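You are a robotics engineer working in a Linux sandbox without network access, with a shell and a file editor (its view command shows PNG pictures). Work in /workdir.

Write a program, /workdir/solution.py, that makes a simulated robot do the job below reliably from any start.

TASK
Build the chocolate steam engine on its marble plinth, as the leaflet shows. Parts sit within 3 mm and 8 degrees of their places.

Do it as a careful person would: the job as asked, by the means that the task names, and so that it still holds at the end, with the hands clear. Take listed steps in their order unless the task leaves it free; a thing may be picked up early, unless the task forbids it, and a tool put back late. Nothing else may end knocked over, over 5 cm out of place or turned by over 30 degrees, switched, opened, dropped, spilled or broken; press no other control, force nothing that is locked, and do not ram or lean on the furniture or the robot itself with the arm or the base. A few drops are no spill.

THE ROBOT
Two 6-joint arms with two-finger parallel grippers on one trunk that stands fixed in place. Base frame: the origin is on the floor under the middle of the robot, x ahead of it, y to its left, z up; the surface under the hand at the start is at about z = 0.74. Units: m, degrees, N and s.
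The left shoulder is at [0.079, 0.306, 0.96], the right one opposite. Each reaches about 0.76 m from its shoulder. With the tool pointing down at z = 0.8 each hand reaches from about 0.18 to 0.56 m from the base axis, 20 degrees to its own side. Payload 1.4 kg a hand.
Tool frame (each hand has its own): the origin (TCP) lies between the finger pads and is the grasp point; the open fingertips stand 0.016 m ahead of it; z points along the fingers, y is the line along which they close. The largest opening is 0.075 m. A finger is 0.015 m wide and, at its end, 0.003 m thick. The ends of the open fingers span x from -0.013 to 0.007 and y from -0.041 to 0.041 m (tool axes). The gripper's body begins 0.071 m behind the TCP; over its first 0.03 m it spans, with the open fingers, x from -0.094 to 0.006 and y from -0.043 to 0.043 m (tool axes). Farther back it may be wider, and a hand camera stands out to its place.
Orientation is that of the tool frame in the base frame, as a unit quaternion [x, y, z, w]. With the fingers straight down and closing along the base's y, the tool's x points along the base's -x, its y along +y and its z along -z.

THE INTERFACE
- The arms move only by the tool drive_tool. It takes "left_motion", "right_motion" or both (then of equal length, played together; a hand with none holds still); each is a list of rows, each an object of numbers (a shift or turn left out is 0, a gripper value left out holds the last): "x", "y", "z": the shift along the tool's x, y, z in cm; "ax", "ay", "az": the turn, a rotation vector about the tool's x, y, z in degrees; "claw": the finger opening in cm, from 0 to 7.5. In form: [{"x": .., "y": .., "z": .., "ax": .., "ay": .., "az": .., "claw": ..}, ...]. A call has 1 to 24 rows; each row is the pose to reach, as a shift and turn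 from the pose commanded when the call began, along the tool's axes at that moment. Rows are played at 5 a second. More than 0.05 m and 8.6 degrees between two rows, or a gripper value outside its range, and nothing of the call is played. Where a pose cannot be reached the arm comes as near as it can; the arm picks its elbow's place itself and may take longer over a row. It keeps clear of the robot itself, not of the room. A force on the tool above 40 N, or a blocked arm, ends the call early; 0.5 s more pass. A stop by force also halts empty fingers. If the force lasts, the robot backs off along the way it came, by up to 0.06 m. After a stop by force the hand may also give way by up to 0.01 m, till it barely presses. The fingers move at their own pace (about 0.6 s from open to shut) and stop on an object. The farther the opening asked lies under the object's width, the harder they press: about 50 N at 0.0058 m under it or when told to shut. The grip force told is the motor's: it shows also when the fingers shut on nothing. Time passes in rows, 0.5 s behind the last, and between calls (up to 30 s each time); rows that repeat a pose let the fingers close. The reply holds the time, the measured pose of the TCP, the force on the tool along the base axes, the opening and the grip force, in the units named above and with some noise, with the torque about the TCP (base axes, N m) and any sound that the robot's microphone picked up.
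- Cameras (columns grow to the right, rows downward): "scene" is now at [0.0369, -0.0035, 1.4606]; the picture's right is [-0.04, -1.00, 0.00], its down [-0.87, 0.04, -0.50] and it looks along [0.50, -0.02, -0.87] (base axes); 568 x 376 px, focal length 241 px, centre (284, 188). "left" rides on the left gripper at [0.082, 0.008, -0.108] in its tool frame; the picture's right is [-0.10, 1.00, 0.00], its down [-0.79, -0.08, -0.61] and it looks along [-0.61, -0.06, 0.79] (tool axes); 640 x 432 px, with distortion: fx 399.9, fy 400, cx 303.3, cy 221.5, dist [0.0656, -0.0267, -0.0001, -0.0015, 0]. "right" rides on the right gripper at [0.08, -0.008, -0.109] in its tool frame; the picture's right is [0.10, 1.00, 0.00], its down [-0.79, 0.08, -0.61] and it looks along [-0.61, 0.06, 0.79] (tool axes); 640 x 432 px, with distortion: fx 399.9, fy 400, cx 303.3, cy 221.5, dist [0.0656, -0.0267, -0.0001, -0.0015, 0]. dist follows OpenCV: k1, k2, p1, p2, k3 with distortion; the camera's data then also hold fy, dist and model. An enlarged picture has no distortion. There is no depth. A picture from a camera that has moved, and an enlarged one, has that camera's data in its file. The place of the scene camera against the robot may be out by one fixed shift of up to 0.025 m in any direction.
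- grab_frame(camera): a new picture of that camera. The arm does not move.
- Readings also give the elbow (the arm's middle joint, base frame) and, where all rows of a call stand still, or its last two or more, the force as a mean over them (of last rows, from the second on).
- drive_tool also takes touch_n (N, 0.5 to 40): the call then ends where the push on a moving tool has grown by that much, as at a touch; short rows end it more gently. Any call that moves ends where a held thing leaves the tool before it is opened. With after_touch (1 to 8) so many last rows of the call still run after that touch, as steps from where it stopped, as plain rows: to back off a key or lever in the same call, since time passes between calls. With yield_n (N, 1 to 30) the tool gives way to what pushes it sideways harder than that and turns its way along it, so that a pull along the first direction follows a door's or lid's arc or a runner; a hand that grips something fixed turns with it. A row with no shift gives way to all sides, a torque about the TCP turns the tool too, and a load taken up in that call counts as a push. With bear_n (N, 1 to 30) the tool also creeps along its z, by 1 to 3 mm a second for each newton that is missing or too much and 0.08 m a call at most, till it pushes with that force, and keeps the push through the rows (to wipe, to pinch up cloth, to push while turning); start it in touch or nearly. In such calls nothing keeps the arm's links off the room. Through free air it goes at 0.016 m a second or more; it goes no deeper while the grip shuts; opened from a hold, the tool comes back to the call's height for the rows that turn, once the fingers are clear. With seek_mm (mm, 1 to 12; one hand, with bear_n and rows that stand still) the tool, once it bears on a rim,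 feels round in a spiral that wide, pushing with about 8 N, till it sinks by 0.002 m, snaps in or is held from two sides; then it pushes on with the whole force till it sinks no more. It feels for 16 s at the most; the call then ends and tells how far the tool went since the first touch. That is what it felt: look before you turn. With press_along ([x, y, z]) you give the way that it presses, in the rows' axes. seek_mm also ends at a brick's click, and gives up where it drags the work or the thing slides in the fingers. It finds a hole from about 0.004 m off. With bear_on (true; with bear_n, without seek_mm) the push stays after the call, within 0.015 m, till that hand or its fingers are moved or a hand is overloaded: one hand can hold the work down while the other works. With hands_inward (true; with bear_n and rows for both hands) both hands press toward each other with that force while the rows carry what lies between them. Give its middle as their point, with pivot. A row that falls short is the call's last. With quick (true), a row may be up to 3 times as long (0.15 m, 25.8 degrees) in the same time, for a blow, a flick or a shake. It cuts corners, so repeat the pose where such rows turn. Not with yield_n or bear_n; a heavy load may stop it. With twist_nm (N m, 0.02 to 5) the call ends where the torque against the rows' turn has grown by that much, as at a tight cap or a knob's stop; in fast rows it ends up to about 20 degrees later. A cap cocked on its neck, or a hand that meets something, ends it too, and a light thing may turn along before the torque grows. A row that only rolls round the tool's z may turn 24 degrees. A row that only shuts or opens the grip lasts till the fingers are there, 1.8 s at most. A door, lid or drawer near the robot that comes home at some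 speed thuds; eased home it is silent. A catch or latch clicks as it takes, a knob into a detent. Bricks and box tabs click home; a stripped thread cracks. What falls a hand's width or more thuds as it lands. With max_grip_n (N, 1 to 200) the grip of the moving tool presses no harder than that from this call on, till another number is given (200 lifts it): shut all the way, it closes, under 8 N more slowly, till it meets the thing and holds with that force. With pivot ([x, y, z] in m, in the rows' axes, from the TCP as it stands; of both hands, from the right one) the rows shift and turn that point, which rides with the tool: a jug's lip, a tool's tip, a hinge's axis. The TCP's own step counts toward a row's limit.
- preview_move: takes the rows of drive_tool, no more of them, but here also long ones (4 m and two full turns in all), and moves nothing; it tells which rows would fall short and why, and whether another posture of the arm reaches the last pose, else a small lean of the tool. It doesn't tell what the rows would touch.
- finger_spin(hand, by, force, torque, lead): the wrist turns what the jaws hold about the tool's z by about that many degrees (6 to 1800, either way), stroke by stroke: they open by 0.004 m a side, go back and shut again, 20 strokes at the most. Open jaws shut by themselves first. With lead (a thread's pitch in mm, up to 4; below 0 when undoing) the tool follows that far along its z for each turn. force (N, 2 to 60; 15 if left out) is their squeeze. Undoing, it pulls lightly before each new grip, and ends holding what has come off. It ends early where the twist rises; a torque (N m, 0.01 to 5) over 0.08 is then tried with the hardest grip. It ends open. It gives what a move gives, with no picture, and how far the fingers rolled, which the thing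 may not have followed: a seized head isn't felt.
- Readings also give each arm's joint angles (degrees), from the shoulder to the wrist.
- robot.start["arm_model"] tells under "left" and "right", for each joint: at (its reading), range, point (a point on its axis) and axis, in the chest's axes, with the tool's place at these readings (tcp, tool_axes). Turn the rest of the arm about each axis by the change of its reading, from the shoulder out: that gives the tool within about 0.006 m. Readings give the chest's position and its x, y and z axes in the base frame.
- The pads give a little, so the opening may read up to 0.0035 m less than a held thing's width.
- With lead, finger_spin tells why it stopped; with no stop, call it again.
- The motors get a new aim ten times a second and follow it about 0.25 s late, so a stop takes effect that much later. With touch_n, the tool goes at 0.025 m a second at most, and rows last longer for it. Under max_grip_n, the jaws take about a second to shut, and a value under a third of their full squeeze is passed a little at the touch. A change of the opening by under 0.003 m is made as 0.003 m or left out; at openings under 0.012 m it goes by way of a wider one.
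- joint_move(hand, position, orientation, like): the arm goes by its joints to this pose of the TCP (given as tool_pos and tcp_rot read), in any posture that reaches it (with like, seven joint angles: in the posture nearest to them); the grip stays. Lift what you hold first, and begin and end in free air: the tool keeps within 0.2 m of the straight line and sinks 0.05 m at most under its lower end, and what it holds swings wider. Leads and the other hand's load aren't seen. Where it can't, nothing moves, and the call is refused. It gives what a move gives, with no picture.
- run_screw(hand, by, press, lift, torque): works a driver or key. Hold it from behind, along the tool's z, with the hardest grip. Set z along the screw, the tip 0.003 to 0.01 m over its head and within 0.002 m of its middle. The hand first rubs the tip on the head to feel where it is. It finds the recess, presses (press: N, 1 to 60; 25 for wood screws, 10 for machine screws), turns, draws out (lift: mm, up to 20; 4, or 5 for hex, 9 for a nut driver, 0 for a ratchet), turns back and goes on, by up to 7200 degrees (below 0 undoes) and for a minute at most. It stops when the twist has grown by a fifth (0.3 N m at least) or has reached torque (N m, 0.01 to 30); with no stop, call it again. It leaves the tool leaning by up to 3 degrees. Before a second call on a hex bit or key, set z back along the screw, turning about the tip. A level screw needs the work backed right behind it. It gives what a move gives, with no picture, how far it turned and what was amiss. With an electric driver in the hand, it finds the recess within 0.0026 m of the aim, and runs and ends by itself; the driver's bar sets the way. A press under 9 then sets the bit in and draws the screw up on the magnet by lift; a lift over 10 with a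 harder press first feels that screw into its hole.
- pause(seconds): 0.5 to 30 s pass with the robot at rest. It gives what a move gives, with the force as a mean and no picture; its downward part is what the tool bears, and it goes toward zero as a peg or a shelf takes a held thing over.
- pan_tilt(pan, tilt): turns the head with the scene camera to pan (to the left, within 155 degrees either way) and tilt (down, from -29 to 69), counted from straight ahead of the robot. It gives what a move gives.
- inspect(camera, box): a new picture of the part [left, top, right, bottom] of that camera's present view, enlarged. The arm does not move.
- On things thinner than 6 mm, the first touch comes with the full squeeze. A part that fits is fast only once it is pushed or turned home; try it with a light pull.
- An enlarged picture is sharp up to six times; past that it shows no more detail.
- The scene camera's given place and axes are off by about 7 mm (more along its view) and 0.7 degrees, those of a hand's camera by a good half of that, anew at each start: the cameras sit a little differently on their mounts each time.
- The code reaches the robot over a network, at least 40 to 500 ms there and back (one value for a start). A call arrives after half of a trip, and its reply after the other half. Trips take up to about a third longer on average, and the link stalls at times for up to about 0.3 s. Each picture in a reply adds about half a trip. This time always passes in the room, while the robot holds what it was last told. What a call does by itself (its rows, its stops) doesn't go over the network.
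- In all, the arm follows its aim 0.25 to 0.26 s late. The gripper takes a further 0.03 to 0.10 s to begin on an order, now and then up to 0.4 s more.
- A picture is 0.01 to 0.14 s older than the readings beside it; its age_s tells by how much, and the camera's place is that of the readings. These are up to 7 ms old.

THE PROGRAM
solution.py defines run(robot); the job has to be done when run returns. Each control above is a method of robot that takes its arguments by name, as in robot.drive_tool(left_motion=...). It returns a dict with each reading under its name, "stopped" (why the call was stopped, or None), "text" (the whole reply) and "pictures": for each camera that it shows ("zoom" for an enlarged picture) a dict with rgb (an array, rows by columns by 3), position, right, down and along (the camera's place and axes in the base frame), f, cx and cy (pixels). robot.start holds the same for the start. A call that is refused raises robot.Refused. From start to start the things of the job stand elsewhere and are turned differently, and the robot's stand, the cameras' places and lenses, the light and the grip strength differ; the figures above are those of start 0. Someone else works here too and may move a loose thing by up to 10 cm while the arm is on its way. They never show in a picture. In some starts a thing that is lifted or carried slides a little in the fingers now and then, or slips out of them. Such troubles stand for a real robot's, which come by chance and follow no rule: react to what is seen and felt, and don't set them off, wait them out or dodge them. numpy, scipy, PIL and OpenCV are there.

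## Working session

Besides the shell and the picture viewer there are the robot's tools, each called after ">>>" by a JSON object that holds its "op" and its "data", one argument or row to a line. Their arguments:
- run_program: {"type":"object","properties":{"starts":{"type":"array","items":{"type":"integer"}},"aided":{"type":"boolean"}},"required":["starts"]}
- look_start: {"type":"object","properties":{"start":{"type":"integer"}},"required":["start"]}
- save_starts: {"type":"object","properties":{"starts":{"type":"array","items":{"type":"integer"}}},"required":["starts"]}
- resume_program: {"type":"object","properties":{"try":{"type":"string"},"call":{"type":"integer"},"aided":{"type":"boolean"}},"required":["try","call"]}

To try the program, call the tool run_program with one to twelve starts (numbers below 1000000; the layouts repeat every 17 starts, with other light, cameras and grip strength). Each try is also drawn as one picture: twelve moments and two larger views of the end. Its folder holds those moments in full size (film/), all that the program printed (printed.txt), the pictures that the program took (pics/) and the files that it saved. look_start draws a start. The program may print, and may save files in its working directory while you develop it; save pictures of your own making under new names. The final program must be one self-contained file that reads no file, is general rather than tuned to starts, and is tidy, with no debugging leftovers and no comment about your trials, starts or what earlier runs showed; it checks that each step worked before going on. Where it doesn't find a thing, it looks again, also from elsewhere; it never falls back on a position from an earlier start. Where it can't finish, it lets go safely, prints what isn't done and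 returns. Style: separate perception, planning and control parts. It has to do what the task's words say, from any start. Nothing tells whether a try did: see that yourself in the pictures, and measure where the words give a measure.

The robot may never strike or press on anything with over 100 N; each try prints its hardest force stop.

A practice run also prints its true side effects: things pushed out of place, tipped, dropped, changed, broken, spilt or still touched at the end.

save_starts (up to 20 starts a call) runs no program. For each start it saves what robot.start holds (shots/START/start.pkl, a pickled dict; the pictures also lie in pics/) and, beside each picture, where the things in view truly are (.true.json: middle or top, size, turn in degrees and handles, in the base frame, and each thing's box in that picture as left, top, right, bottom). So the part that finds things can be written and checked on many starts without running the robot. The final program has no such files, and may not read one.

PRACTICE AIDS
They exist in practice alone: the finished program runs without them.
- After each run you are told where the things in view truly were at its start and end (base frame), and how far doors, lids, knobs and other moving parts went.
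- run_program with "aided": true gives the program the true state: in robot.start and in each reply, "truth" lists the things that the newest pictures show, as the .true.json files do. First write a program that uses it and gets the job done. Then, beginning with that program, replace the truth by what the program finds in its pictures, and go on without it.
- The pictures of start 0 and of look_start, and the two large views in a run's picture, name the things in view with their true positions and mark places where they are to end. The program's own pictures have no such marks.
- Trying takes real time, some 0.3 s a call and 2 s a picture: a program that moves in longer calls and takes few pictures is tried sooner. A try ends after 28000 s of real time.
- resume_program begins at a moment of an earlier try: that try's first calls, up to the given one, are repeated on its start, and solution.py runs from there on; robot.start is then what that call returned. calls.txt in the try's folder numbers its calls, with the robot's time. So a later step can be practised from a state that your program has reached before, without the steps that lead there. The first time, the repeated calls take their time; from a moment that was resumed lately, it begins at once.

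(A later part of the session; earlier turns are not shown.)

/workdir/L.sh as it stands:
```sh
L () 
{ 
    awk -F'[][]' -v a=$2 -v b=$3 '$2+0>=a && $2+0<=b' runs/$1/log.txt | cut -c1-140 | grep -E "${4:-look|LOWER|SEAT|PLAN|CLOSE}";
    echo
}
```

```bash
cd /workdir; cat src/70_control.py
```

```text
# ======================================================================================
# Control: the head and the arms
# ======================================================================================

GUARD_N, FULL_GRIP_N = 25, 200


class Trouble(Exception):
    """A step has not worked out; the job goes on from a fresh look."""


class SceneChanged(Trouble):
    """Something doesn't lie where it is believed to."""


class Rig:
    """The robot, with its latest readings."""

    def __init__(self, robot):
        self.robot, self.readings = robot, dict(robot.start)

    def call(self, control, **arguments):
        try:
            reply = getattr(self.robot, control)(**arguments)
        except self.robot.Refused as refusal:
            raise Trouble(f"{control} was refused: {refusal}") from refusal
        self.readings.update(reply)
        return reply

    def picture(self, camera, box):
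        return self.call("inspect", camera=camera, box=[float(edge) for edge in box])["pictures"]["zoom"]

    def frame_size(self, camera):
        return np.array(self.robot.start["pictures"][camera]["rgb"].shape[1::-1])

    def enlarged(self, camera, pixel, zoom):
        """A picture of the part of the camera's view round that pixel."""
        size = self.frame_size(camera)
        corner = np.clip(pixel - size / zoom / 2, 0, size - size / zoom)
        return self.picture(camera, [*corner, *(corner + size / zoom)])


class Head:
    """Takes in the whole table with the scene camera."""
    ZOOM, AIMS = 3, ((0, 56), (15, 48), (-15, 48), (0, 64))

    def __init__(self, rig):
        self.rig, self.camera, self.aims = rig, None, itertools.cycle(self.AIMS)

    def look_elsewhere(self):
        self.camera = None

    def view(self):
        if self.camera is None:
            pan, tilt = next(self.aims)
            self.rig.call("pan_tilt", pan=pan, tilt=tilt)
        self.rig.call("pause", seconds=0.5)
        whole = self.rig.call("grab_frame", camera="scene")["pictures"]["scene"]
        if self.camera is None:
            self.camera = Body(camera_pose(whole["position"], whole["right"], whole["along"]), None,
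                               spread_of(15 * MM, 0.7 * DEG))
        corners = apply(inv(self.camera.pose), [(x, y, TABLE_Z) for x in (0.2, 0.95) for y in (-0.66, 0.76)])
        pixels = corners[:, :2] / corners[:, 2:] * whole["f"] + (whole["cx"], whole["cy"])
        size = self.rig.frame_size("scene")
        low, high, tile = np.maximum(pixels.min(0), 0), np.minimum(pixels.max(0), size), size / self.ZOOM
        centres = [np.linspace(a + t / 2, b - t / 2, int(np.ceil((b - a) / t))) for a, b, t in zip(low, high, tile)]
        tiles = [self.rig.enlarged("scene", np.array(centre), self.ZOOM) for centre in itertools.product(*centres)]
        rgb, f, centre = stitch(whole, tiles, self.ZOOM)
        return View(rgb, f, centre, self.camera, table_tint(rgb))


class Arm:
    """Moves one arm to true poses, and takes pictures with its camera. held is a part given in the tool frame."""
    ZOOM = 2
    JOINT_LAG = np.array([0.13, 0.35, 0.18, 0.15, 0.19, 0.18]) * DEG
    JOINT_STIFFNESS = np.array([80, 80, 80, 14, 13, 13])
    MOST_BIAS = np.repeat([12 * MM, 3 * DEG], 3)

    def __init__(self, rig, scene, side):
        self.rig, self.scene, self.side, self.model = rig, scene, side, ArmModel(side)
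        self.held, self.held_gap, self.load, self.tint = None, 0.0, 0.0, None
        self.command, self.command_known, self.bias, self.bias_doubt = self.reading, True, np.zeros(6), 0.5

    def _read(self, name):
        return self.rig.readings[f"{self.side}_{name}"]

    @property
    def reading(self):
        return pose(Rotation.from_quat(self._read("tcp_rot")).as_matrix(), self._read("tool_pos"))

    @property
    def q(self):
        return inverse(self.side, self.reading)[0]

    @property
    def tool(self):
        return self.model.tool(self.q)

    @property
    def gap(self):
        return self._read("finger_gap")

    @property
    def point(self):
        """The point of the tool that matters most."""
        return self.held.centre if self.held else PAD

    def _joints(self, poses):
        return np.array([self.model.nearest_joints(T, self.point) for T in poses])

    def _play(self, commands, opening=None, **options):
        """Play rows to these poses. The robot counts them from its last command, so that is kept track of."""
        pairs = list(zip([self.command, *commands], commands))
        counts = [int(np.max(np.divide(pose_gap(a, b), (48 * MM, 8 * DEG)))) + 1 for a, b in pairs]
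        commands = np.vstack([blend(a, b, np.arange(1, n + 1) / n) for (a, b), n in zip(pairs, counts)])
        claw = {} if opening is None else {"claw": 100 * float(opening)}
        for part in np.array_split(commands, -(-len(commands) // 24)):
            steps = pose_step(inv(self.command) @ part) * np.repeat([100, 1 / DEG], 3)
            rows = [dict(zip(("x", "y", "z", "ax", "ay", "az"), step.tolist()), **claw) for step in steps]
            reply = self.rig.call("drive_tool", **{f"{self.side}_motion": rows}, **options)
            stop = reply["stopped"] or ("as far as the arm can" in reply["text"] and "out of reach")
            self.command, self.bias_doubt = (self.reading, 0.8) if stop else (part[-1], self.bias_doubt)
            self.command_known = self.command_known and not stop
            if self.held and self.gap < self.held_gap - 5 * MM:
                kind, self.held, self.load = self.held.kind, None, 0.0
                raise Trouble(f"the {kind.name} has slipped out of the fingers")
            if stop:
                raise Trouble(f"the {self.side} arm was stopped: {stop}")

    def regain_command(self):
        """A stop leaves the robot's last command known only roughly; in free air, give it one in full."""
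        if not self.command_known:
            command = self.reading
            self.rig.call("joint_move", hand=self.side, position=self._read("tool_pos"),
                          orientation=self._read("tcp_rot"), like=self._read("joint angles"))
            self.command, self.command_known, self.bias, self.bias_doubt = command, True, np.zeros(6), 0.8

    def _sag(self, q):
        """How far the joints give way, at these readings, to each newton that pulls the held part down."""
        nudged = forward(self.side, q[:, None] + 1e-4 * np.eye(7, 6, -1))
        heights = apply(nudged, [self.point])[..., 0, 2]
        return (heights[:, 1:] - heights[:, :1]) / 1e-4 / self.JOINT_STIFFNESS

    def _drive(self, q, opening=None, free=True, **options):
        """Go through rows of joint readings, leading each joint by what friction and load hold it back.

        What is missed at the end of a move in free air is put down, in part, to the last command or the load.
        """
        leads = [np.zeros(6)]
        for step in np.diff([self.q, *q], axis=0):
            leads.append(np.clip(leads[-1] + step, -self.JOINT_LAG, self.JOINT_LAG))
        led = forward(self.side, q + leads[1:] + self.load * self._sag(q))
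        led = inverse(self.side, pose(rot(self.bias[3:]) @ led[:, :3, :3], led[:, :3, 3] + self.bias[:3]))[0]
        self._play(forward(self.side, within_limits(led, 0.3 * DEG)), opening, **options)
        wanted = forward(self.side, q[-1])
        if pose_gap(self.reading, wanted)[0] > 4 * MM:
            self.rig.call("pause", seconds=1)
        if free:
            got = self.reading
            self.bias += self.bias_doubt * np.r_[wanted[:3, 3] - got[:3, 3], rotvec(wanted[:3, :3] @ got[:3, :3].T)]
            self.bias = np.clip(self.bias, -self.MOST_BIAS, self.MOST_BIAS)
            self.bias_doubt = max(self.bias_doubt / (1 + self.bias_doubt), 0.25)

    def _follow(self, q, stride, opening=None, **options):
        """Go through these joint readings by at most stride a row, easing in and out."""
        poses = forward(self.side, q)
        distance, angle = pose_gap(poses[:-1], poses[1:])
        turn = np.maximum(angle, 1.3 * np.abs(np.diff(q[:, :3], axis=0)).max(1))
        progress = np.r_[0, np.cumsum(np.maximum(distance / stride, turn / (7 * DEG)) + 1e-9)]
        rows = int(np.ceil(progress[-1])) + 2
        weights = np.minimum(np.minimum(np.arange(rows) + 1, rows - np.arange(rows)), 2)
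        marks = progress[-1] * np.cumsum(weights) / weights.sum()
        along = np.stack([np.interp(marks, progress, joint) for joint in q.T], 1)
        for part in np.array_split(along, -(-rows // 23)):
            self._drive(np.vstack([part, part[-1]]), opening, **options)

    def balls(self, opening):
        balls = hand_balls(opening)
        if self.held:
            carried = part_balls(self.held.shape)
            balls = np.vstack([balls, np.column_stack([apply(self.held.pose, carried[:, :3]), carried[:, 3]])])
        return balls

    def travel(self, goal, opening=None, margin=35 * MM):
        """Go to the joint readings goal on a way that is clear of everything, and set the empty fingers.

        These come to an opening exactly only from some way off, and with no limit on their force.
        """
        goal = within_limits(goal, 1.5 * DEG)
        way = free_way(self.model, self.q, goal, self.balls(max(self.gap, opening or 0)), self.scene.obstacles, margin)
        if way is None:
            raise Trouble(f"there is no free way for the {self.side} arm")
        self._follow(way, (30 if self.held else 40) * MM, opening, **({"max_grip_n": FULL_GRIP_N} if opening else {}))
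        if opening and abs(self.gap - opening) > 0.4 * MM:
            for gap in (opening + 2 * JAW_STEP, opening):
                self._play(np.array([self.command] * 4), min(gap, WIDEST))

    def line(self, goal, stride=10 * MM, **options):
        """Go straight to a true pose."""
        self._follow(np.vstack([self.q, self._joints(blend(self.tool, goal, np.arange(1, 9) / 8))]), stride, **options)

    def miss(self, goal, point=PAD):
        """How far a point given in the tool frame is from where the goal has it, and the turn that is left."""
        return apply(goal, point) - apply(self.tool, point), pose_gap(self.tool, goal)[1]

    def settle(self, goal, across, up, point=PAD, turn=0.8 * DEG, tries=3):
        """Make up for the joints' friction and sag, till the tool is that near to a true pose; tells whether it is."""
        for attempt in range(tries + 1):
            offset, angle = self.miss(goal, point)
            if np.linalg.norm(offset[:2]) < across and abs(offset[2]) < up and angle < turn:
                return True
            if attempt >= 2 and np.linalg.norm(offset) > 7.5 * MM:
                raise Trouble(f"the {self.side} arm doesn't get where it should")
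            if attempt < tries:
                self._drive(self._joints(blend(self.tool, goal, [0.5, 1]))[[0, 1, 1, 1]])
        return False

    def creep(self, goal, point):
        """Go straight down to a true pose, in steps too short to press hard on anything; tells whether it got there."""
        count = int(pose_gap(self.tool, goal)[0] / (4 * MM)) + 1
        for step in blend(self.tool, goal, np.arange(1, count + 1) / count):
            self.line(step, 5 * MM, free=False, touch_n=GUARD_N)
            if self.miss(step, point)[0][2] < -6 * MM:
                return False
        return True

    def haul(self, goal):
        """Drag what the fingers hold or bear on toward a true pose, and make up for how far it lags."""
        bias = self.bias.copy()
        for _ in range(2):
            self.line(goal, 5 * MM)
        self.bias = bias

    def bear(self, load):
        """Stay in place, pulling the held part straight up with that many newtons; below 0 that presses it down."""
        self.load = load
        self._drive(np.array([self.q] * 4), free=False)

    def press(self, force):
        """Press the held part straight down with about that force, and ease off by what the joints have given."""
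        before, weight = self.reading, self.load
        self.bear(-force)
        self.load = weight
        self._play(np.array([moved(self.reading, np.clip((before - self.reading)[2, 3], 0, 2 * MM) * Z)] * 3))

    def hold(self, part):
        """Take note of the part between the shut fingers, and take up its weight."""
        self.held, self.held_gap, self.load = part, self.gap, part.kind.weight_n

    def rest(self):
        """Stop pushing, even against the joints' friction, which the fingers shake off as they move."""
        self.load = 0.0
        self._play(np.array([self.reading] * 2))

    def open(self, opening):
        self.held, self.bias_doubt = None, 0.6
        self.rest()
        self._play(np.array([self.command] * 4), min(opening, WIDEST))

    def close(self, force):
        self.rest()
        self._play(np.array([self.command] * 2), 0, max_grip_n=force)
        self.rig.call("pause", seconds=0.5)
        self.bias_doubt = 0.7

    def view(self, focus=None, bare=False):
        """What the hand camera sees, in finer detail round the focus; bare leaves the hand itself in the picture."""
        self.rig.call("pause", seconds=0.5)
        whole = self.rig.picture(self.side, [0, 0, *self.rig.frame_size(self.side)])
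        camera = self.model.camera(self.q)
        local = apply(inv(camera.pose), self.tool[:3, 3] if focus is None else focus)
        pixel = local[:2] / max(local[2], 0.05) * whole["f"] + (whole["cx"], whole["cy"])
        rgb, f, centre = stitch(whole, [self.rig.enlarged(self.side, pixel, self.ZOOM)], self.ZOOM)
        if bare:
            tints = [table_tint(rgb)] + [self.tint] * (self.tint is not None)
            self.tint = max(tints, key=lambda tint: tint[1] - tint[0])
            return View(rgb, f, centre, Body(self.model.mount), self.tint)
        to_camera = inv(self.model.mount)
        riders = [Body(to_camera, shape) for shape in finger_shapes(self.gap)]
        if self.held:
            riders.append(Body(to_camera @ self.held.pose, self.held.shape))
        return View(rgb, f, centre, camera, self.tint, riders)
```

```bash
cd /workdir; . ./L.sh; L 046_start55 990 1366 "PLAN|CLOSE|FROM|OPEN|TROUBLE|STOP|LOWER|SEAT|travel|PRESS|TRUE|SLIDE|STROKE|LOOKINTO"
```

```text
[1000] OPEN 25.0 gap 25.1 moved [0.1 0.7 0.5]
[1004] PLAN sand dome (410,15,740) 0^ yaw45 -> l cost 6.1/1 w18 seat10 (608,87,876) 45v yaw156 from (403,19,758) 45v yaw150 0s
[1005] travel r q=[-38 -30 90 80 0 0] miss [0.2 0.4 -2.5] 0.6
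[1008] travel l q=[-45 25 129 -22 10 -9] miss [0.2 0.2 1.] 0.1
[1023] CLOSE gap 17.0 F 10.3 moved [-0.8 -0.2 -0.]
[1027] PLAN sand dome in hand -> l cost 3.0/0 w18 seat10 (610,87,877) 43v yaw141 0s
[1028] travel l q=[-21 46 63 27 -12 15] miss [1.1 0.2 0.4] 0.3
[1043] LOWERED True [0.2 -0.4 0.1] 0.2
[1043] HELD TRUE sand dome [0.5 -0.9 0.9] t0 believed [0.2 -0.4 0.1]
[1045] OPEN 25.0 gap 25.1 moved [0.1 -0. 0.1]
[1049] SEATED True sand dome [0.1 -0.4 0.1] 0.5
[1049] LEFT TRUE sand dome [0.6 -0.8 -0.2] t0 believed [0.1 -0.4 0.1]
[1049] PLAN truffle (497,192,740) 1^ yaw0 -> l cost 5.2/1 w20 seat12 (638,170,853) 30v yaw-69 from (498,196,764) 29v yaw-105 0s
[1051] travel l q=[0 58 68 60 -27 -70] miss [-0.5 -0.1 -0.6] 0.5
[1062] FROM gap 30.1
[1065] CLOSE gap 18.0 F 4.1 moved [0.5 -0.2 -0.4]
[1069] PLAN truffle in hand -> l cost 3.3/0 w20 seat12 (638,170,854) 29v yaw-69 0s
[1072] travel l q=[-4 68 28 68 -26 -116] miss [0. 0.1 1.4] 0.5
[1080] STOP stopped in row 3 (left hand): the force on the tool passed its limit at 40 N (the readings are from after the stop); the command
[1080] TROUBLE the left arm was stopped: stopped in row 3 (left hand): the force on the tool passed its limit at 40 N (the readings are from
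[1083] PLAN truffle in hand -> l cost 7.2/0 w20 seat12 (638,170,851) 28v yaw-70 0s
[1086] travel l q=[-4 71 23 70 -24 -115] miss [6.2 0.4 5.1] 1.6
[1090] STOP stopped in row 5 (left hand): the force on the tool changed by as much as was asked; the commanded pose now lies on the row's li
[1090] TROUBLE the left arm was stopped: stopped in row 5 (left hand): the force on the tool changed by as much as was asked; the commanded 
[1093] PLAN truffle in hand -> l cost 13.5/0 w20 table (412,360,765) 28v yaw-120 5s
[1094] travel l q=[19 55 75 69 -16 -35] miss [0.1 -0.5 -0.4] 0.4
[1108] OPEN 34.0 gap 34.4 moved [0. -0.1 0.1]
[1114] travel l q=[-34 43 59 52 20 68] miss [-0.4 0.3 -3.5] 0.6
[1119] travel l q=[-12 40 64 49 -18 -67] miss [0.7 0. 1.] 0.4
[1124] travel l q=[-27 18 136 -37 5 104] miss [0. -0.6 0.3] 0.1
[1127] PLAN truffle (411,356,740) 8^ yaw-15 -> l cost 10.2/2 w20 seat12 (634,169,856) 30v yaw156 from (409,353,768) 24v yaw-72 1s
[1129] travel l q=[-1 24 114 40 25 -105] miss [-0.1 -1.1 0.5] 0.5
[1133] travel l q=[-4 34 101 54 31 -110] miss [0.6 -0.5 -0.2] 0.1
[1146] FROM gap 30.4
[1149] CLOSE gap 17.7 F 2.1 moved [0.2 0.1 -0.2]
[1153] PLAN truffle in hand -> l cost 7.2/0 w20 seat12 (633,169,856) 30v yaw156 0s
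[1154] travel l q=[-14 62 32 53 -4 11] miss [0.4 -0.1 2.7] 0.2
[1195] LOWERED True [-1.8 -0. 0.4] 0.6
[1195] HELD TRUE truffle [-1.5 1.2 7.] t3 believed [-1.8 -0. 6.4]
[1197] OPEN 25.0 gap 24.8 moved [0.3 0.7 0.8]
[1202] travel l q=[-7 38 75 36 -10 -84] miss [1. -0.1 1.4] 0.3
[1205] SEATED True truffle [-0.8 1.2 -0.1] 0.2
[1205] LEFT TRUE truffle [-0.6 1.6 -0.] t0 believed [-0.8 1.2 -0.1]
[1205] PLAN truffle (554,-243,746) 1^ yaw0 -> r cost 14.5/0 w20 table (291,-157,761) 5v yaw-165 from (554,-243,767) 4v yaw-75 2s
[1206] travel l q=[38 -30 90 80 0 0] miss [-0. 0.3 -0.] 0.5
[1208] travel r q=[12 60 54 68 -5 -93] miss [-1.1 0.6 -0.2] 0.2
[1219] FROM gap 30.1
[1222] CLOSE gap 18.0 F 4.7 moved [1. -0.7 -0.7]
[1226] PLAN truffle in hand -> r cost 13.8/0 w20 table (290,-157,762) 5v yaw-150 2s
[1227] travel r q=[29 28 115 44 0 -1] miss [0.3 -0.2 0.7] 0.2
[1241] OPEN 31.0 gap 31.0 moved [0.4 -0.5 0.2]
[1245] PLAN truffle (290,-157,740) 1^ yaw-75 -> l cost 11.6/2 w20 seat11 (657,164,852) 45v yaw126 from (286,-150,766) 45v yaw120 1s
[1246] travel r q=[-38 -30 90 80 0 0] miss [2.7 0.7 -0.5] 1.0
[1248] travel l q=[-66 33 111 -12 4 -3] miss [0.6 -0.2 1.9] 0.1
[1259] FROM gap 30.7
[1262] CLOSE gap 18.9 F 1.6 moved [1.2 0.6 -0.1]
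[1266] PLAN truffle in hand -> l cost 8.2/0 w20 seat11 (654,163,851) 44v yaw141 0s
[1269] travel l q=[-11 54 49 34 -19 23] miss [2.3 0. 1.8] 0.6
[1280] PRESS -2.5 went [-3.1 0.4 -6.2] F=[-0. 0. 2.]
[1284] LOWERED True [-1.3 2. -2.5] 0.9
[1284] HELD TRUE truffle [-1.8 1.6 1.] t1 believed [-0.7 2. 0.5]
[1286] OPEN 25.0 gap 25.1 moved [2.1 -0.3 0.8]
[1290] SEATED True truffle [-1.4 0.8 -0.] 0.2
[1290] LEFT TRUE truffle [-1.2 2.1 0.] t0 believed [-1.4 0.8 -0.]
[1290] PLAN roof (653,532,749) 0^ yaw148 -> l cost 5.2/1 w48 seat13 (631,126,874) 45v yaw156 from (651,529,763) 45v yaw-122 0s
[1292] travel l q=[13 65 52 25 30 -33] miss [0.4 0. -1.9] 0.2
[1311] CLOSE gap 47.4 F 7.5 moved [-1.4 -0.7 -0.6]
[1315] PLAN roof in hand -> l cost 4.1/0 w48 seat13 (631,126,876) 45v yaw157 0s
[1316] travel l q=[-18 45 65 22 -4 6] miss [1.9 0.7 3.2] 0.6
[1330] LOWERED True [0.3 1.3 0.7] 0.8
[1330] HELD TRUE roof [0.3 -0.7 1.9] t2 believed [0.3 1.3 0.7]
[1332] OPEN 57.4 gap 57.3 moved [-0.8 0.2 -0.9]
[1336] SEATED True roof [0.1 0.6 0.3] 0.8
[1336] LEFT TRUE roof [-0.2 0.2 -0.1] t0 believed [0.1 0.6 0.3]
[1338] travel l q=[-16 32 78 39 -10 -85] miss [-0.2 0.8 -0.6] 0.3
[1343] travel l q=[-25 30 80 36 2 103] miss [-0.2 -0.4 0.4] 0.1
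[1347] travel l q=[-43 45 65 44 41 48] miss [0.9 0.7 1.2] 0.2
[1354] travel l q=[-20 34 81 31 4 101] miss [0.8 -0.7 0.6] 0.4
[1359] travel l q=[-7 38 75 36 -10 -84] miss [-0. -0.8 -0.7] 0.1
[1362] SEATED True truffle [-0.6 1.2 -0.1] 0.2
[1362] LEFT TRUE truffle [-0.4 1.6 -0.] t0 believed [-0.6 1.2 -0.1]
[1365] SEATED True truffle [-1. 0.4 -0.] 0.2
[1365] LEFT TRUE truffle [-1.2 2.1 0.] t0 believed [-1. 0.4 -0.]
[1366] travel l q=[38 -30 90 80 0 0] miss [-0.3 1.7 -1.3] 0.2
```

```bash
cd /workdir; . ./L.sh; L 046_start55 1069 1110 "."; L 046_start55 1153 1197 "."; grep -n "^10[789][0-9]\b" runs/046_start55/calls.txt | cut -c1-220 | head -30
```

```text
[1069] look186 d=0.8mm 0.4deg sup 0.85  held 0.89/78 [-0.6 -0.1 0.2 0.3 1.2 0.2]
[1069] PLAN truffle in hand -> l cost 3.3/0 w20 seat12 (638,170,854) 29v yaw-69 0s
[1072] travel l q=[-4 68 28 68 -26 -116] miss [0. 0.1 1.4] 0.5
[1075] look187 d=7.1mm 0.2deg sup 0.89  held 0.88/77 [0.1 0.1 0.1 -1. 0.4 -0.6]
[1075] NARROW [2. 0. 0.] 27 9
[1077] line miss [7.6 -0.6 17.1] 2.8 F=[-12. 1. -3.]
[1080] STOP stopped in row 3 (left hand): the force on the tool passed its limit at 40 N (the readings are from after the stop); the command
[1080] TROUBLE the left arm was stopped: stopped in row 3 (left hand): the force on the tool passed its limit at 40 N (the readings are from
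[1082] line miss [7.9 -1.5 11.] 1.9 F=[-12. 1. -2.]
[1083] PLAN truffle in hand -> l cost 7.2/0 w20 seat12 (638,170,851) 28v yaw-70 0s
[1086] travel l q=[-4 71 23 70 -24 -115] miss [6.2 0.4 5.1] 1.6
[1089] look188 d=2.2mm 0.1deg sup 0.84  held 0.87/79 [-0.4 -0.2 -0.3 1. 0.1 0.6]
[1089] NARROW [2. 0. 0.] 30 12
[1090] STOP stopped in row 5 (left hand): the force on the tool changed by as much as was asked; the commanded pose now lies on the row's li
[1090] TROUBLE the left arm was stopped: stopped in row 5 (left hand): the force on the tool changed by as much as was asked; the commanded 
[1092] line miss [5.3 -2.3 9.1] 1.2 F=[-15. -0. -3.]
[1093] PLAN truffle in hand -> l cost 13.5/0 w20 table (412,360,765) 28v yaw-120 5s
[1094] travel l q=[19 55 75 69 -16 -35] miss [0.1 -0.5 -0.4] 0.4
[1097] look189 d=2.1mm 0.2deg sup 0.93  held 0.90/64 [-0.6 -0.2 -1.2 -0.4 0.1 -0.2]
[1098] line miss [0.7 0.8 0.4] 0.5 F=[0. 0. 1.]
[1101] look190 d=0.8mm 0.2deg sup 0.94  held 0.89/62 [-0.1 -0.2 -0. -0.3 0.2 -0.2]
[1102] line miss [0.6 1.5 1.7] 0.3 F=[4. 2. -2.]
[1105] look191 d=1.3mm 0.4deg sup 0.94  held 0.83/62 [0. 0. 0. -0. -0. -0.]
[1106] line miss [-0.4 0.1 1.3] 0.1 F=[-1. 0. 0.]
[1108] OPEN 34.0 gap 34.4 moved [0. -0.1 0.1]
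[1109] line miss [-0.8 -0. -0.3] 0.4 F=[0. 0. -1.]

[1153] look200 d=0.3mm 0.1deg sup 0.96  held 0.92/108 [-0. -0.1 0.2 0.4 0.1 -0.2]
[1153] PLAN truffle in hand -> l cost 7.2/0 w20 seat12 (633,169,856) 30v yaw156 0s
[1154] travel l q=[-14 62 32 53 -4 11] miss [0.4 -0.1 2.7] 0.2
[1157] look201 d=2.2mm 0.1deg sup 0.89  held 0.86/108 [-0. 0. 0.1 -0.2 0.2 0.1]
[1157] NARROW [2. 0. 0.] 18 9
[1158] line miss [0.4 -1.2 2.9] 0.4 F=[-6. 2. -1.]
[1162] settle False n=4 to [-0.3 0.3 -2.1] 0.2
[1165] look202 d=1.0mm 0.1deg sup 0.90  held 0.84/108 [-0. -0. -0. 0.3 -0.1 -0.2]
[1166] settle True n=1 to [-0.1 -0.1 0.3] 0.2
[1169] look203 d=0.7mm 0.2deg sup 0.90  held 0.70/107 [-0.1 -0.4 -0.1 -0. -0.2 0.]
[1171] line miss [-1.2 0.1 -5.] 0.4 F=[-1. 0. 0.]
[1172] line miss [0.5 0.1 0.3] 0.1 F=[1. 0. -1.]
[1173] line miss [-0.4 0.1 1.7] 0.1 F=[2. 0. 1.]
[1176] settle False n=3 to [-0.8 0.2 -1.6] 0.1
[1179] look204 d=0.5mm 0.1deg sup 0.88  held 0.79/108 [-0. 0.6 0. -0.8 0. 0.5]
[1180] settle True n=1 to [-0.1 -0.4 -0.6] 0.3
[1183] look205 d=1.8mm 0.1deg sup 0.90  held 0.67/109 [0.1 -0.9 0.1 1.5 0.5 -0.8]
[1184] settle True n=1 to [0.2 0.2 -0.3] 0.2
[1187] look206 d=2.0mm 0.1deg sup 0.89  held 0.72/108 [-0.1 -0. -0.1 0.2 -0.4 -0.1]
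[1188] settle True n=1 to [0. 0. -1.1] 0.3
[1191] look207 d=0.4mm 0.0deg sup 0.88  held 0.78/109 [0. 0.3 0. -1.5 -0.1 0.9]
[1192] line miss [-0.4 -0.3 -0.8] 0.4 F=[4. -1. 0.]
[1195] look208 d=1.8mm 0.1deg sup 0.90  held 0.62/77 [0.1 -0.1 0.1 0.7 0.2 -0.4]
[1195] LOWERED True [-1.8 -0. 0.4] 0.6
[1195] HELD TRUE truffle [-1.5 1.2 7.] t3 believed [-1.8 -0. 6.4]
[1197] OPEN 25.0 gap 24.8 moved [0.3 0.7 0.8]

1070:1070 2041.1 s drive_tool
1071:1071 2045.1 s drive_tool
1072:1072 2047.2 s pause
1073:1073 2048.8 s pause
1074:1074 2049.2 s inspect
1075:1075 2049.9 s inspect
1076:1076 2052.8 s drive_tool
1077:1077 2054.9 s pause
1078:1078 2056.7 s drive_tool
1079:1079 2058.8 s pause
1080:1080 2060.3 s drive_tool
1081:1081 2062.9 s drive_tool
1082:1082 2064.9 s pause
1083:1083 2066.2 s joint_move
1084:1084 2071.1 s drive_tool
1085:1085 2075.7 s drive_tool
1086:1086 2077.7 s pause
1087:1087 2079.4 s pause
1088:1088 2080.0 s inspect
1089:1089 2080.9 s inspect
1090:1090 2083.9 s drive_tool
1091:1091 2086.5 s drive_tool
1092:1092 2088.4 s pause
1093:1093 2089.7 s joint_move
1094:1094 2098.7 s drive_tool
1095:1095 2100.2 s pause
1096:1096 2100.7 s inspect
1097:1097 2101.5 s inspect
1098:1098 2104.1 s drive_tool
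1099:1099 2105.8 s pause
```

```bash
cd /workdir; cat src/60_grasping.py
```

```text
# ======================================================================================
# Planning: grasps, and chains of them from where a part lies to its seat
# ======================================================================================

HOVER, LIFT, MOST_DROP = 45 * MM, 35 * MM, 6 * MM
SPARE_TO_TAKE, SPARE_TO_LEAVE = 10 * MM, 5 * MM
WIDEST, JAW_STEP, JAW_LEAD, PAD = 75 * MM, 3 * MM, 1.35 * MM, 8 * MM * Z
PAD_DEPTHS = (13, 0.6), (9, 0.2), (4, 0.0), (-2, 0.0)  # where the pads press, in mm ahead of the TCP, and the cost
REGRASP_COST, FAILURE_COST, BLIND_COST = 4.0, 3.0, 3.5
TO_CAMERA = nominal_mount("left")[:3, 3] * (1, 0, 1)
LINE_OF_SIGHT = np.column_stack([np.linspace(0.2, 0.85, 14)[:, None] * TO_CAMERA, np.zeros(14)])


def clearance(poses, balls, bodies, far, table=True):
    """For each pose, the least distance (at most far) of the balls that ride on it from the bodies and the table."""
    points = apply(poses, balls[:, :3])
    room = np.minimum(points[..., 2] - TABLE_Z - balls[:, 3] if table else np.full(points.shape[:-1], far), far)
    limit = np.broadcast_to(far + balls[:, 3], room.shape).ravel()
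    flat = points.reshape(-1, 3)
    low, high = flat.min(0) - limit.max(), flat.max(0) + limit.max()
    for body in bodies:
        corners = body.corners
        if (corners.max(0) > low).all() and (corners.min(0) < high).all():
            distance = body.shape.distance(apply(inv(body.pose), flat), limit)
            room = np.minimum(room, distance.reshape(room.shape) - balls[:, 3])
    return room.min(-1)


def part_balls(shape):
    points = shape.surface_points(max(5 * MM, shape.radius / 9))
    return np.column_stack([points, np.zeros(len(points))])


def way_out(tools):
    """The direction in which open fingers come to a part and leave it."""
    return unit(Z - tools[..., :3, 2])


def moved(T, by):
    return shift(by) @ T


def drawn_back(tools, distance):
    return moved(tools, distance * way_out(tools))


@dataclass(eq=False)
class Grasp:
    """The tool's pose in the part's frame; risk is the cost of its coming off if that pose is missed.

    askew is how the part turns, in the tool frame, as the fingers close.
    """
    tool: np.ndarray
    width: float
    cost: float = 0.0
    risk: float = 0.0
    askew: np.ndarray = field(default_factory=lambda: np.eye(4))
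    spare: float = SPARE_TO_TAKE

    @property
    def opening(self):
        """The jaws shut in steps; from this opening one of them ends just far enough into a soft part to hold it."""
        return min(self.width + JAW_LEAD + JAW_STEP * round((self.spare - JAW_LEAD) / JAW_STEP), WIDEST)


def overlap(shape, point, axis, width, tools):
    """By how much each of these tool poses may be missed before a pad is off the face that it is to press."""
    ways = turns_about(Y, 24)[:, :3, 2].T
    pad = np.array([(x, 0, z) for z, *ends in FINGER[:5, :3] for x in ends]) * MM
    margins = []
    for side in BOTH:
        contact = point + side * axis * width / 2
        apart = {p: np.maximum(p.low - contact, contact - p.high).max(initial=0) for p in shape.pieces}
        pieces = [p for p in apart if apart[p] < min(apart.values()) + 8 * MM]
        heights = [side * (piece.corners - contact) @ axis for piece in pieces]
        face = np.vstack([piece.corners[height > -0.7 * MM] for piece, height in zip(pieces, heights)])
        margins.append((pad @ ways).max(0) - (apply(inv(tools), face) @ ways).min(1))
    return np.min(margins, (0, 2))


@functools.cache
def grasps_of(kind, step):
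    """All ways, step apart, to pinch a part so that only the pads touch it."""
    grasps = []
    for point, axis, width, cost in kind.pinches:
        point, width, across = np.array(point) * MM, width * MM, unit(np.cross(axis, Z if abs(axis[2]) < 0.7 else Y))
        square = np.stack([across, axis, np.cross(across, axis)], 1)
        around = rot(np.arange(0, 2 * np.pi - 1e-6, step)[:, None] * axis) @ square
        for depth, shallow in PAD_DEPTHS:
            tools = pose(around, point) @ shift(np.array([0.3 * (13 - depth) - 1, 0, -depth]) * MM)
            tools = tools[clearance(tools, hand_balls(width), [Body(np.eye(4), kind.shape)], 1 * MM, False) > -0.8 * MM]
            if len(tools):
                risks = 3 * np.maximum(1 - overlap(kind.shape, point, axis, width, tools) / (12 * MM), 0) ** 2
                grasps += [Grasp(tool, width, cost + shallow, risk) for tool, risk in zip(tools, risks)]
    return grasps


def heights_above_table(tools, openings):
    """A quick estimate of how high the fingertips, and the hand's body with its camera, are."""
    up, height = tools[..., 2, :3], tools[..., 2, 3] - TABLE_Z
    tips = np.array([(3.5, 0, 15.5), (-6, 0, 13), (-18, 0, 0), (6, 0, 12)]) * MM
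    bulk = np.array([(x, s * y, z) for x, y, z in ((-95, 45, -62), (6, 45, -62), (98, 18, -110)) for s in BOTH]) * MM
    return height + (up @ tips.T).min(-1) - np.abs(up[..., 1]) * openings / 2, height + (up @ bulk.T).min(-1)


def stakes(T):
    """How much more a failed grasp counts where the part might be pushed out of reach."""
    out = min(np.linalg.norm((T[:3, 3] - base)[:2]) for base in ARM_BASE.values())
    return np.interp(out, (0.56, 0.68), (1, 6))


def hazard(risks, bulk_heights, room):
    """What may spoil the taking of a part: little overlap, the camera close to the table, the arm at its limits."""
    return risks + 1.5 * np.maximum(1 - bulk_heights / (12 * MM), 0) ** 2 + np.maximum(1 - room / (10 * DEG), 0) ** 2


def reaching_grasps(T, kind, models, most=400):
    """For a part at the edge of reach: the best pinches in fine steps, which may also come at it askew."""
    grasps = grasps_of(kind, 3 * DEG)
    turns = np.array([(a, 0, b) for a in range(-30, 31, 10) for b in range(-30, 31, 10) if np.hypot(a, b) < 33]) * DEG
    askew, angles = shift(PAD) @ pose(rot(turns)) @ shift(-PAD), np.linalg.norm(turns, axis=1)
    square = T @ kind.symmetries[:, None] @ np.array([g.tool for g in grasps])
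    outward = np.max([square[..., :3, 2] @ unit((T[:3, 3] - base) * (1, 1, 0)) for base in ARM_BASE.values()], 0)
    s, g = np.nonzero((square[..., 2, 2] < -0.1) & (outward > 0.3))
    tools = square[s, g, None] @ askew
    widths, costs, risks = np.array([(grasp.width, grasp.cost, grasp.risk) for grasp in grasps]).T[..., None]
    spares, risks = SPARE_TO_TAKE + 0.7 * np.minimum(widths, 40 * MM) * angles, risks + (angles / (25 * DEG)) ** 2
    tips, bulk = heights_above_table(tools, (widths + spares)[g])
    k, a = np.nonzero((tips > 1 * MM) & (bulk > 1 * MM))
    room = np.max([m.joints(tools[k, a], 1)[1] for m in models], 0)
    best = np.full(spares.shape, np.inf)
    np.minimum.at(best, (g[k], a), np.where(room > 2 * DEG, hazard(risks[g[k], a], bulk[k, a], room), np.inf))
    chosen = np.argsort(stakes(T) * best + costs, axis=None)[:min(most, np.isfinite(best).sum())]
    return [Grasp(grasps[k].tool, grasps[k].width, grasps[k].cost, risks[k, a], askew[a], spares[k, a])
            for k, a in zip(*np.unravel_index(chosen, best.shape))]


def crowding(room, wanted, least):
    return np.where(room > least, ((wanted - room) / (2.5 * MM)) ** 2, np.inf)


class Station:
    """A pose at which the part is taken or left, with the cost of each arm, grasp and symmetry there.

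    The costs begin as low estimates; check works out the real ones of those that matter.
    """

    def __init__(self, planner, T, fee=0.0, seat=None, source=False):
        self.planner, self.pose, self.fee, self.seat, self.source = planner, T, fee, seat, source
        self.frames = planner.taking if source else planner.holding
        self.openings = planner.openings if source else planner.widths + SPARE_TO_LEAVE
        self.least_height = -0.5 * MM if source or seat else -MOST_DROP
        self.cost = np.full((len(SIDES), len(self.frames), len(planner.kind.symmetries)), np.inf, np.float32)
        self.checked = np.zeros(self.cost.shape, bool)
        g, s = np.nonzero(self.frames[:, :3, 2] @ (T @ planner.kind.symmetries)[:, 2, :3].T < -0.15)
        high = np.minimum(*heights_above_table(self.tools(g, s), self.openings[g])) > self.least_height - 1 * MM
        g, s = g[high], s[high]
        tools = self.tools(g, s)
        for arm, model in enumerate(planner.models):
            q, room = inverse(model.side, moved(tools, -model.state[model.SHIFT]))
            fine = (room > -8 * DEG) & (np.abs(q[:, 4]) < 75 * DEG)
            self.cost[arm, g[fine], s[fine]] = 0.9 * self.posture_costs(g, tools, q, room + 8 * DEG)[fine]
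        self.best, self.batch = self.cost.min(-1), 12

    def tools(self, g, s):
        return self.pose @ self.planner.kind.symmetries[s] @ self.frames[g]

    def posture_costs(self, g, tools, q, room):
        """Upright hands with room at all joints work best; over a seat the camera should see well what matters."""
        tilt = np.arccos(np.clip(-tools[:, 2, 2], -1, 1))
        cost = (tilt / (45 * DEG)) ** 2 + (q[:, 4] / (55 * DEG)) ** 4 + 2 * np.maximum(1 - room / (15 * DEG), 0) ** 2
        if self.source:
            bulk = heights_above_table(tools, self.openings[g])[1]
            return cost + stakes(self.pose) * hazard(self.planner.risks[g], bulk, room)
        if self.seat:
            low_camera = np.maximum(self.seat.steep - tools[:, 2, :3] @ unit(TO_CAMERA), 0)
            uncentred = np.cross(tools[:, :3, 1], self.pose[:3, :3] @ self.seat.tight)
            return cost + 15 * low_camera ** 2 + 8 * np.sum(uncentred ** 2, 1)
        return cost

    def check(self, arm, priority):
        """Work out the real costs of the most promising unchecked choices of that arm."""
        order = np.where(self.checked[arm], np.inf, self.cost[arm] + priority[:, None])
        self.batch = min(2 * self.batch, 200)
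        chosen = np.argsort(order, axis=None)[:self.batch]
        g, s = np.unravel_index(chosen[np.isfinite(order.ravel()[chosen])], order.shape)
        self.cost[arm, g, s] = np.maximum(self.real_costs(arm, g, self.tools(g, s)), self.cost[arm, g, s])
        self.checked[arm, g, s], self.best = True, self.cost.min(-1)

    def real_costs(self, arm, g, tools):
        """What it costs that arm to come to these tool poses with these grasps, and to go away again."""
        planner, way = self.planner, way_out(tools)
        sweep = np.stack([moved(tools, by) for by in (0 * way, 0.2 * HOVER * way, 0.5 * HOVER * way, HOVER * way,
                                                      0.4 * LIFT * Z, LIFT * Z)])
        q, room = planner.models[arm].joints(sweep[[0, 3, 5]], 1)
        cost = self.posture_costs(g, tools, q[0], room.min(0)) + FAILURE_COST * planner.failures_near(arm, tools) ** 2
        sight = clearance(tools, LINE_OF_SIGHT, planner.obstacles, 6 * MM, False)
        cost += BLIND_COST * np.minimum(1 - sight / (6 * MM), 1)
        cost[(room.min(0) < 2 * DEG) | (np.abs(q[..., 4]).max(0) > 70 * DEG)] = np.inf
        sizes = np.round(np.column_stack([planner.widths[g], self.openings[g]]), 3)
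        for width, opening in np.unique(sizes[np.isfinite(cost)], axis=0):
            these = np.flatnonzero((sizes == (width, opening)).all(1))
            shut, apart = hand_balls(width), hand_balls(opening)
            for poses, balls, bodies, wanted, least in (
                    (sweep[:1], apart, planner.boards, 3 * MM, self.least_height),
                    (sweep[[0, 4, 5]], shut, planner.obstacles, 5 * MM, planner.least_room),
                    (sweep[:4], apart, [Body(self.pose, planner.kind.shape)], 1.5 * MM, -0.6 * MM),
                    (sweep[:4], apart, planner.obstacles, 3 * MM, -2.5 * MM if self.seat else 0)):
                these = these[np.isfinite(cost[these])]
                if len(these):
                    room = clearance(poses[:, these], balls, bodies, wanted, bodies is planner.boards).min(0)
                    cost[these] += crowding(room, wanted, least)
        return cost

    def choice(self, arm, g):
        """The best symmetry for that arm and grasp."""
        return int(self.cost[arm, g].argmin())


@dataclass(eq=False)
class Transfer:
    """One carry of a part: the arm, its grasp, the tool's pose to take it, and the part's pose where it is left."""
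    side: str
    grasp: Grasp
    symmetry: np.ndarray
    goal: np.ndarray
    seat: Seat
    cost: float
    taking_cost: float

    def taking(self, thing):
        return thing.pose @ self.symmetry @ self.grasp.tool @ self.grasp.askew

    def grip(self, thing, tool):
        """The part's pose in the tool frame once the fingers, closing at that pose, have squared and centred it."""
        planned = self.symmetry @ self.grasp.tool
        found = inv(tool) @ thing.pose @ planned
        squared = shift(PAD) @ pose(turn_between(found[:3, 1], Y)) @ shift(-PAD) @ found
        return moved(squared, -squared[1, 3] * Y) @ inv(planned)


class TransferPlanner:
    """Finds the cheapest chain of carries, by way of free places on the table, and gives the first of them."""

    def __init__(self, scene, models, thing, seats, failures=(), favoured=None, regrasps=0):
        self.scene, self.models, self.thing, self.kind, self.seats = scene, models, thing, thing.kind, seats
        self.boards = scene.boards
        self.obstacles = [t for t in scene.without(thing) if t.kind is not BOARD] + scene.bounds
        self.failures, self.regrasp_cost, self.least_room = failures, REGRASP_COST * (1 + regrasps), -0.3 * MM
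        self.arm_fee = np.array([[0.0 if favoured in (None, side) else 0.4] for side in SIDES])
        corners, self.aloft = thing.corners, thing in scene.things and is_aloft(thing)
        self.sunk = max((floor_height(corners, self.boards) - corners[:, 2]).max(), 0) * Z

    def failures_near(self, arm, tools):
        """How often this arm has failed at nearly each of these poses."""
        gaps = [pose_gap(tools, T) for side, T in self.failures if side == SIDES[arm]]
        return sum((distance < 8 * MM) & (angle < 20 * DEG) for distance, angle in gaps)

    def _use(self, grasps):
        self.grasps = grasps
        self.holding = np.array([g.tool for g in grasps])
        self.taking = np.array([g.tool @ g.askew for g in grasps])
        self.widths, self.openings = np.transpose([(g.width, g.opening) for g in grasps])
        self.fees, self.risks = np.transpose([(g.cost, g.risk) for g in grasps])

    def _grasps(self, step):
        """Pinches that many degrees apart; on the engine, where room is scarce, also with the jaws barely open."""
        grasps = grasps_of(self.kind, step * DEG)
        return grasps + [replace(g, cost=g.cost + 2, spare=SPARE_TO_LEAVE) for g in grasps if self.aloft]

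    def _source(self):
        return Station(self, moved(self.thing.pose, self.sunk), source=True)

    def _seat_stations(self):
        return [Station(self, moved(self.scene.seat_pose(seat), height * MM * Z), (height / 5) ** 2, seat)
                for seat in self.seats for height in (0, *seat.slides)]

    def _table_stations(self, rests):
        """For each pose of rest and each region of the table, the place with the most room round the part."""
        balls = part_balls(self.kind.shape)
        boards, others = self.boards, self.obstacles
        x, y = np.meshgrid(np.linspace(0.29, 0.62, 12), np.linspace(-0.5, 0.5, 36))
        places = np.stack([x, y, 0 * x + TABLE_Z], -1).reshape(6, 6, 3, 4, 3).swapaxes(1, 2).reshape(18, 24, 3)
        places[..., 2] = floor_height(places, boards)
        stations = []
        for rest in rests:
            poses = moved(rest, places)
            outline = apply(poses, self.kind.shape.centre + 1.3 * (balls[::3, :3] - self.kind.shape.centre))
            flat = (floor_height(outline, boards) == places[..., 2:]).all(-1) & (outline[..., 0].min(-1) > 0.23)
            room = np.zeros(flat.shape)
            room[flat] = clearance(poses[flat], balls[::3], others, 50 * MM, False)
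            fees = 2 * (1 - room / (50 * MM)) ** 2 + 0.5 * (places[..., 2] > TABLE_Z) + 2 * (rest[2, 2] < 0.9)
            fees[room < 15 * MM] = np.inf
            stations += [Station(self, poses[region, k], fees[region, k] + self.regrasp_cost)
                         for region, k in enumerate(fees.argmin(1)) if np.isfinite(fees[region, k])]
        return stations

    def _cheapest(self, start, stations, direct):
        """The cheapest chain by the present costs, as (station, arm, grasp, cost of the rest of the chain by grasp)."""
        best = np.array([station.best for station in stations])
        fees = np.array([station.fee for station in stations])[:, None, None]
        final = np.array([direct or station.seat is not None for station in stations])
        leaving = [np.where(final[:, None, None], best + fees, np.inf)]
        for _ in range(0 if final.all() else 3):
            onward = (best + self.fees + self.risks + leaving[-1].min(0)).min((1, 2), keepdims=True)
            leaving.append(best + fees + np.where(final[:, None, None], 0, onward))
        chain, here, taking = [], None, start + self.arm_fee
        for options in reversed(leaving):
            total = taking + self.fees + options
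            k, arm, g = np.unravel_index(total.argmin(), total.shape)
            chain.append((here, stations[k], arm, g, total[k, arm, g], (self.fees + options[k])[arm],
                          (self.fees + taking)[arm]))
            here, taking = stations[k], best[k] + self.risks
            if final[k]:
                break
        return chain

    def _solve(self, source, start, stations, direct=False, most=np.inf):
        """The first carry of the cheapest chain, which ends at a seat or, if direct, at any of the stations."""
        for _ in range(300):
            chain = self._cheapest(source.best if source else start, stations, direct)
            if not chain[0][4] < most:
                return None
            unchecked = [(station, arm, priority) for origin, goal, arm, g, _, after, before in chain
                         for station, priority in ((origin or source, after), (goal, before))
                         if station and not station.checked[arm, g, station.choice(arm, g)]]
            if not unchecked:
                _, goal, arm, g, cost = chain[0][:5]
                symmetries = self.kind.symmetries
                return Transfer(SIDES[arm], self.grasps[g], symmetries[source.choice(arm, g) if source else 0],
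                                goal.pose @ symmetries[goal.choice(arm, g)], goal.seat, float(cost),
                                float(source.best[arm, g]) if source else 0.0)
            for station, arm, priority in unchecked:
                station.check(arm, priority)
        return None

    def allows(self, transfer):
        """Whether the part, as it lies now, can still be taken as that carry has it."""
        self._use([transfer.grasp])
        tool = moved(transfer.taking(self.thing), self.sunk)
        return self._source().real_costs(SIDES.index(transfer.side), [0], tool[None])[0] < transfer.cost + 1

    def plan(self, in_hand=None):
        """The first carry, or None. in_hand is the (side, grasp) that already holds the part.

        A part that has no seat yet, or is in the hand and has no way to one, is to be left on the table.
        """
        self.least_room = -1.5 * MM if in_hand else -0.3 * MM
        rests = list(self.kind.rests(self.kind.downs, 30 * DEG))
        stages = [(15, [], REGRASP_COST + 2), (15, rests[:1], 12), (5, rests[:1], 40), (15, rests, np.inf)]
        plans = []
        for step, rests, good_enough in stages if self.seats else stages[-1:]:
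            grasps = self._grasps(step)
            if in_hand:
                grasps = [in_hand[1]] + grasps
            elif good_enough > 12 and stakes(self.thing.pose) > 1:
                grasps = grasps + reaching_grasps(moved(self.thing.pose, self.sunk), self.kind, self.models)
            self._use(grasps)
            source = None if in_hand else self._source()
            start = np.full((len(SIDES), len(grasps)), np.inf)
            if in_hand:
                start[SIDES.index(in_hand[0]), 0] = 0
            stations = self._seat_stations() + (self._table_stations(np.concatenate(rests)) if rests else [])
            plans += filter(None, [self._solve(source, start, stations, direct=not self.seats)])
            if plans and min(p.cost for p in plans) < good_enough:
                break
        if in_hand and not plans:
            return self._solve(None, start, stations, direct=True)
        return min(plans, key=lambda p: p.cost, default=None)

    def seating_cost(self, most):
        """The cost, but no more than most, of putting the part into its seat with the best of all grasps."""
        self._use(grasps_of(self.kind, 15 * DEG))
        transfer = self._solve(None, np.zeros((len(SIDES), len(self.grasps))), self._seat_stations(), most=most)
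        return transfer.cost if transfer else most

    def plan_slide(self, poses, fees):
        """The best way to take hold of the thing and slide it to one of these poses, or None."""
        self._use(self._grasps(15))
        return self._solve(self._source(), None, [Station(self, T, fee) for T, fee in zip(poses, fees)], direct=True)

    def plan_shift(self, by):
        """The best way to take hold of a seated part and shift it a little, if may be along the fingers' closing."""
        self._use(self._grasps(5))
        seat = replace(self.thing.seat, tight=0.6 * unit(by) @ self.thing.pose[:3, :3])
        return self._solve(self._source(), None, [Station(self, moved(self.thing.pose, by), seat=seat)], most=15)
```

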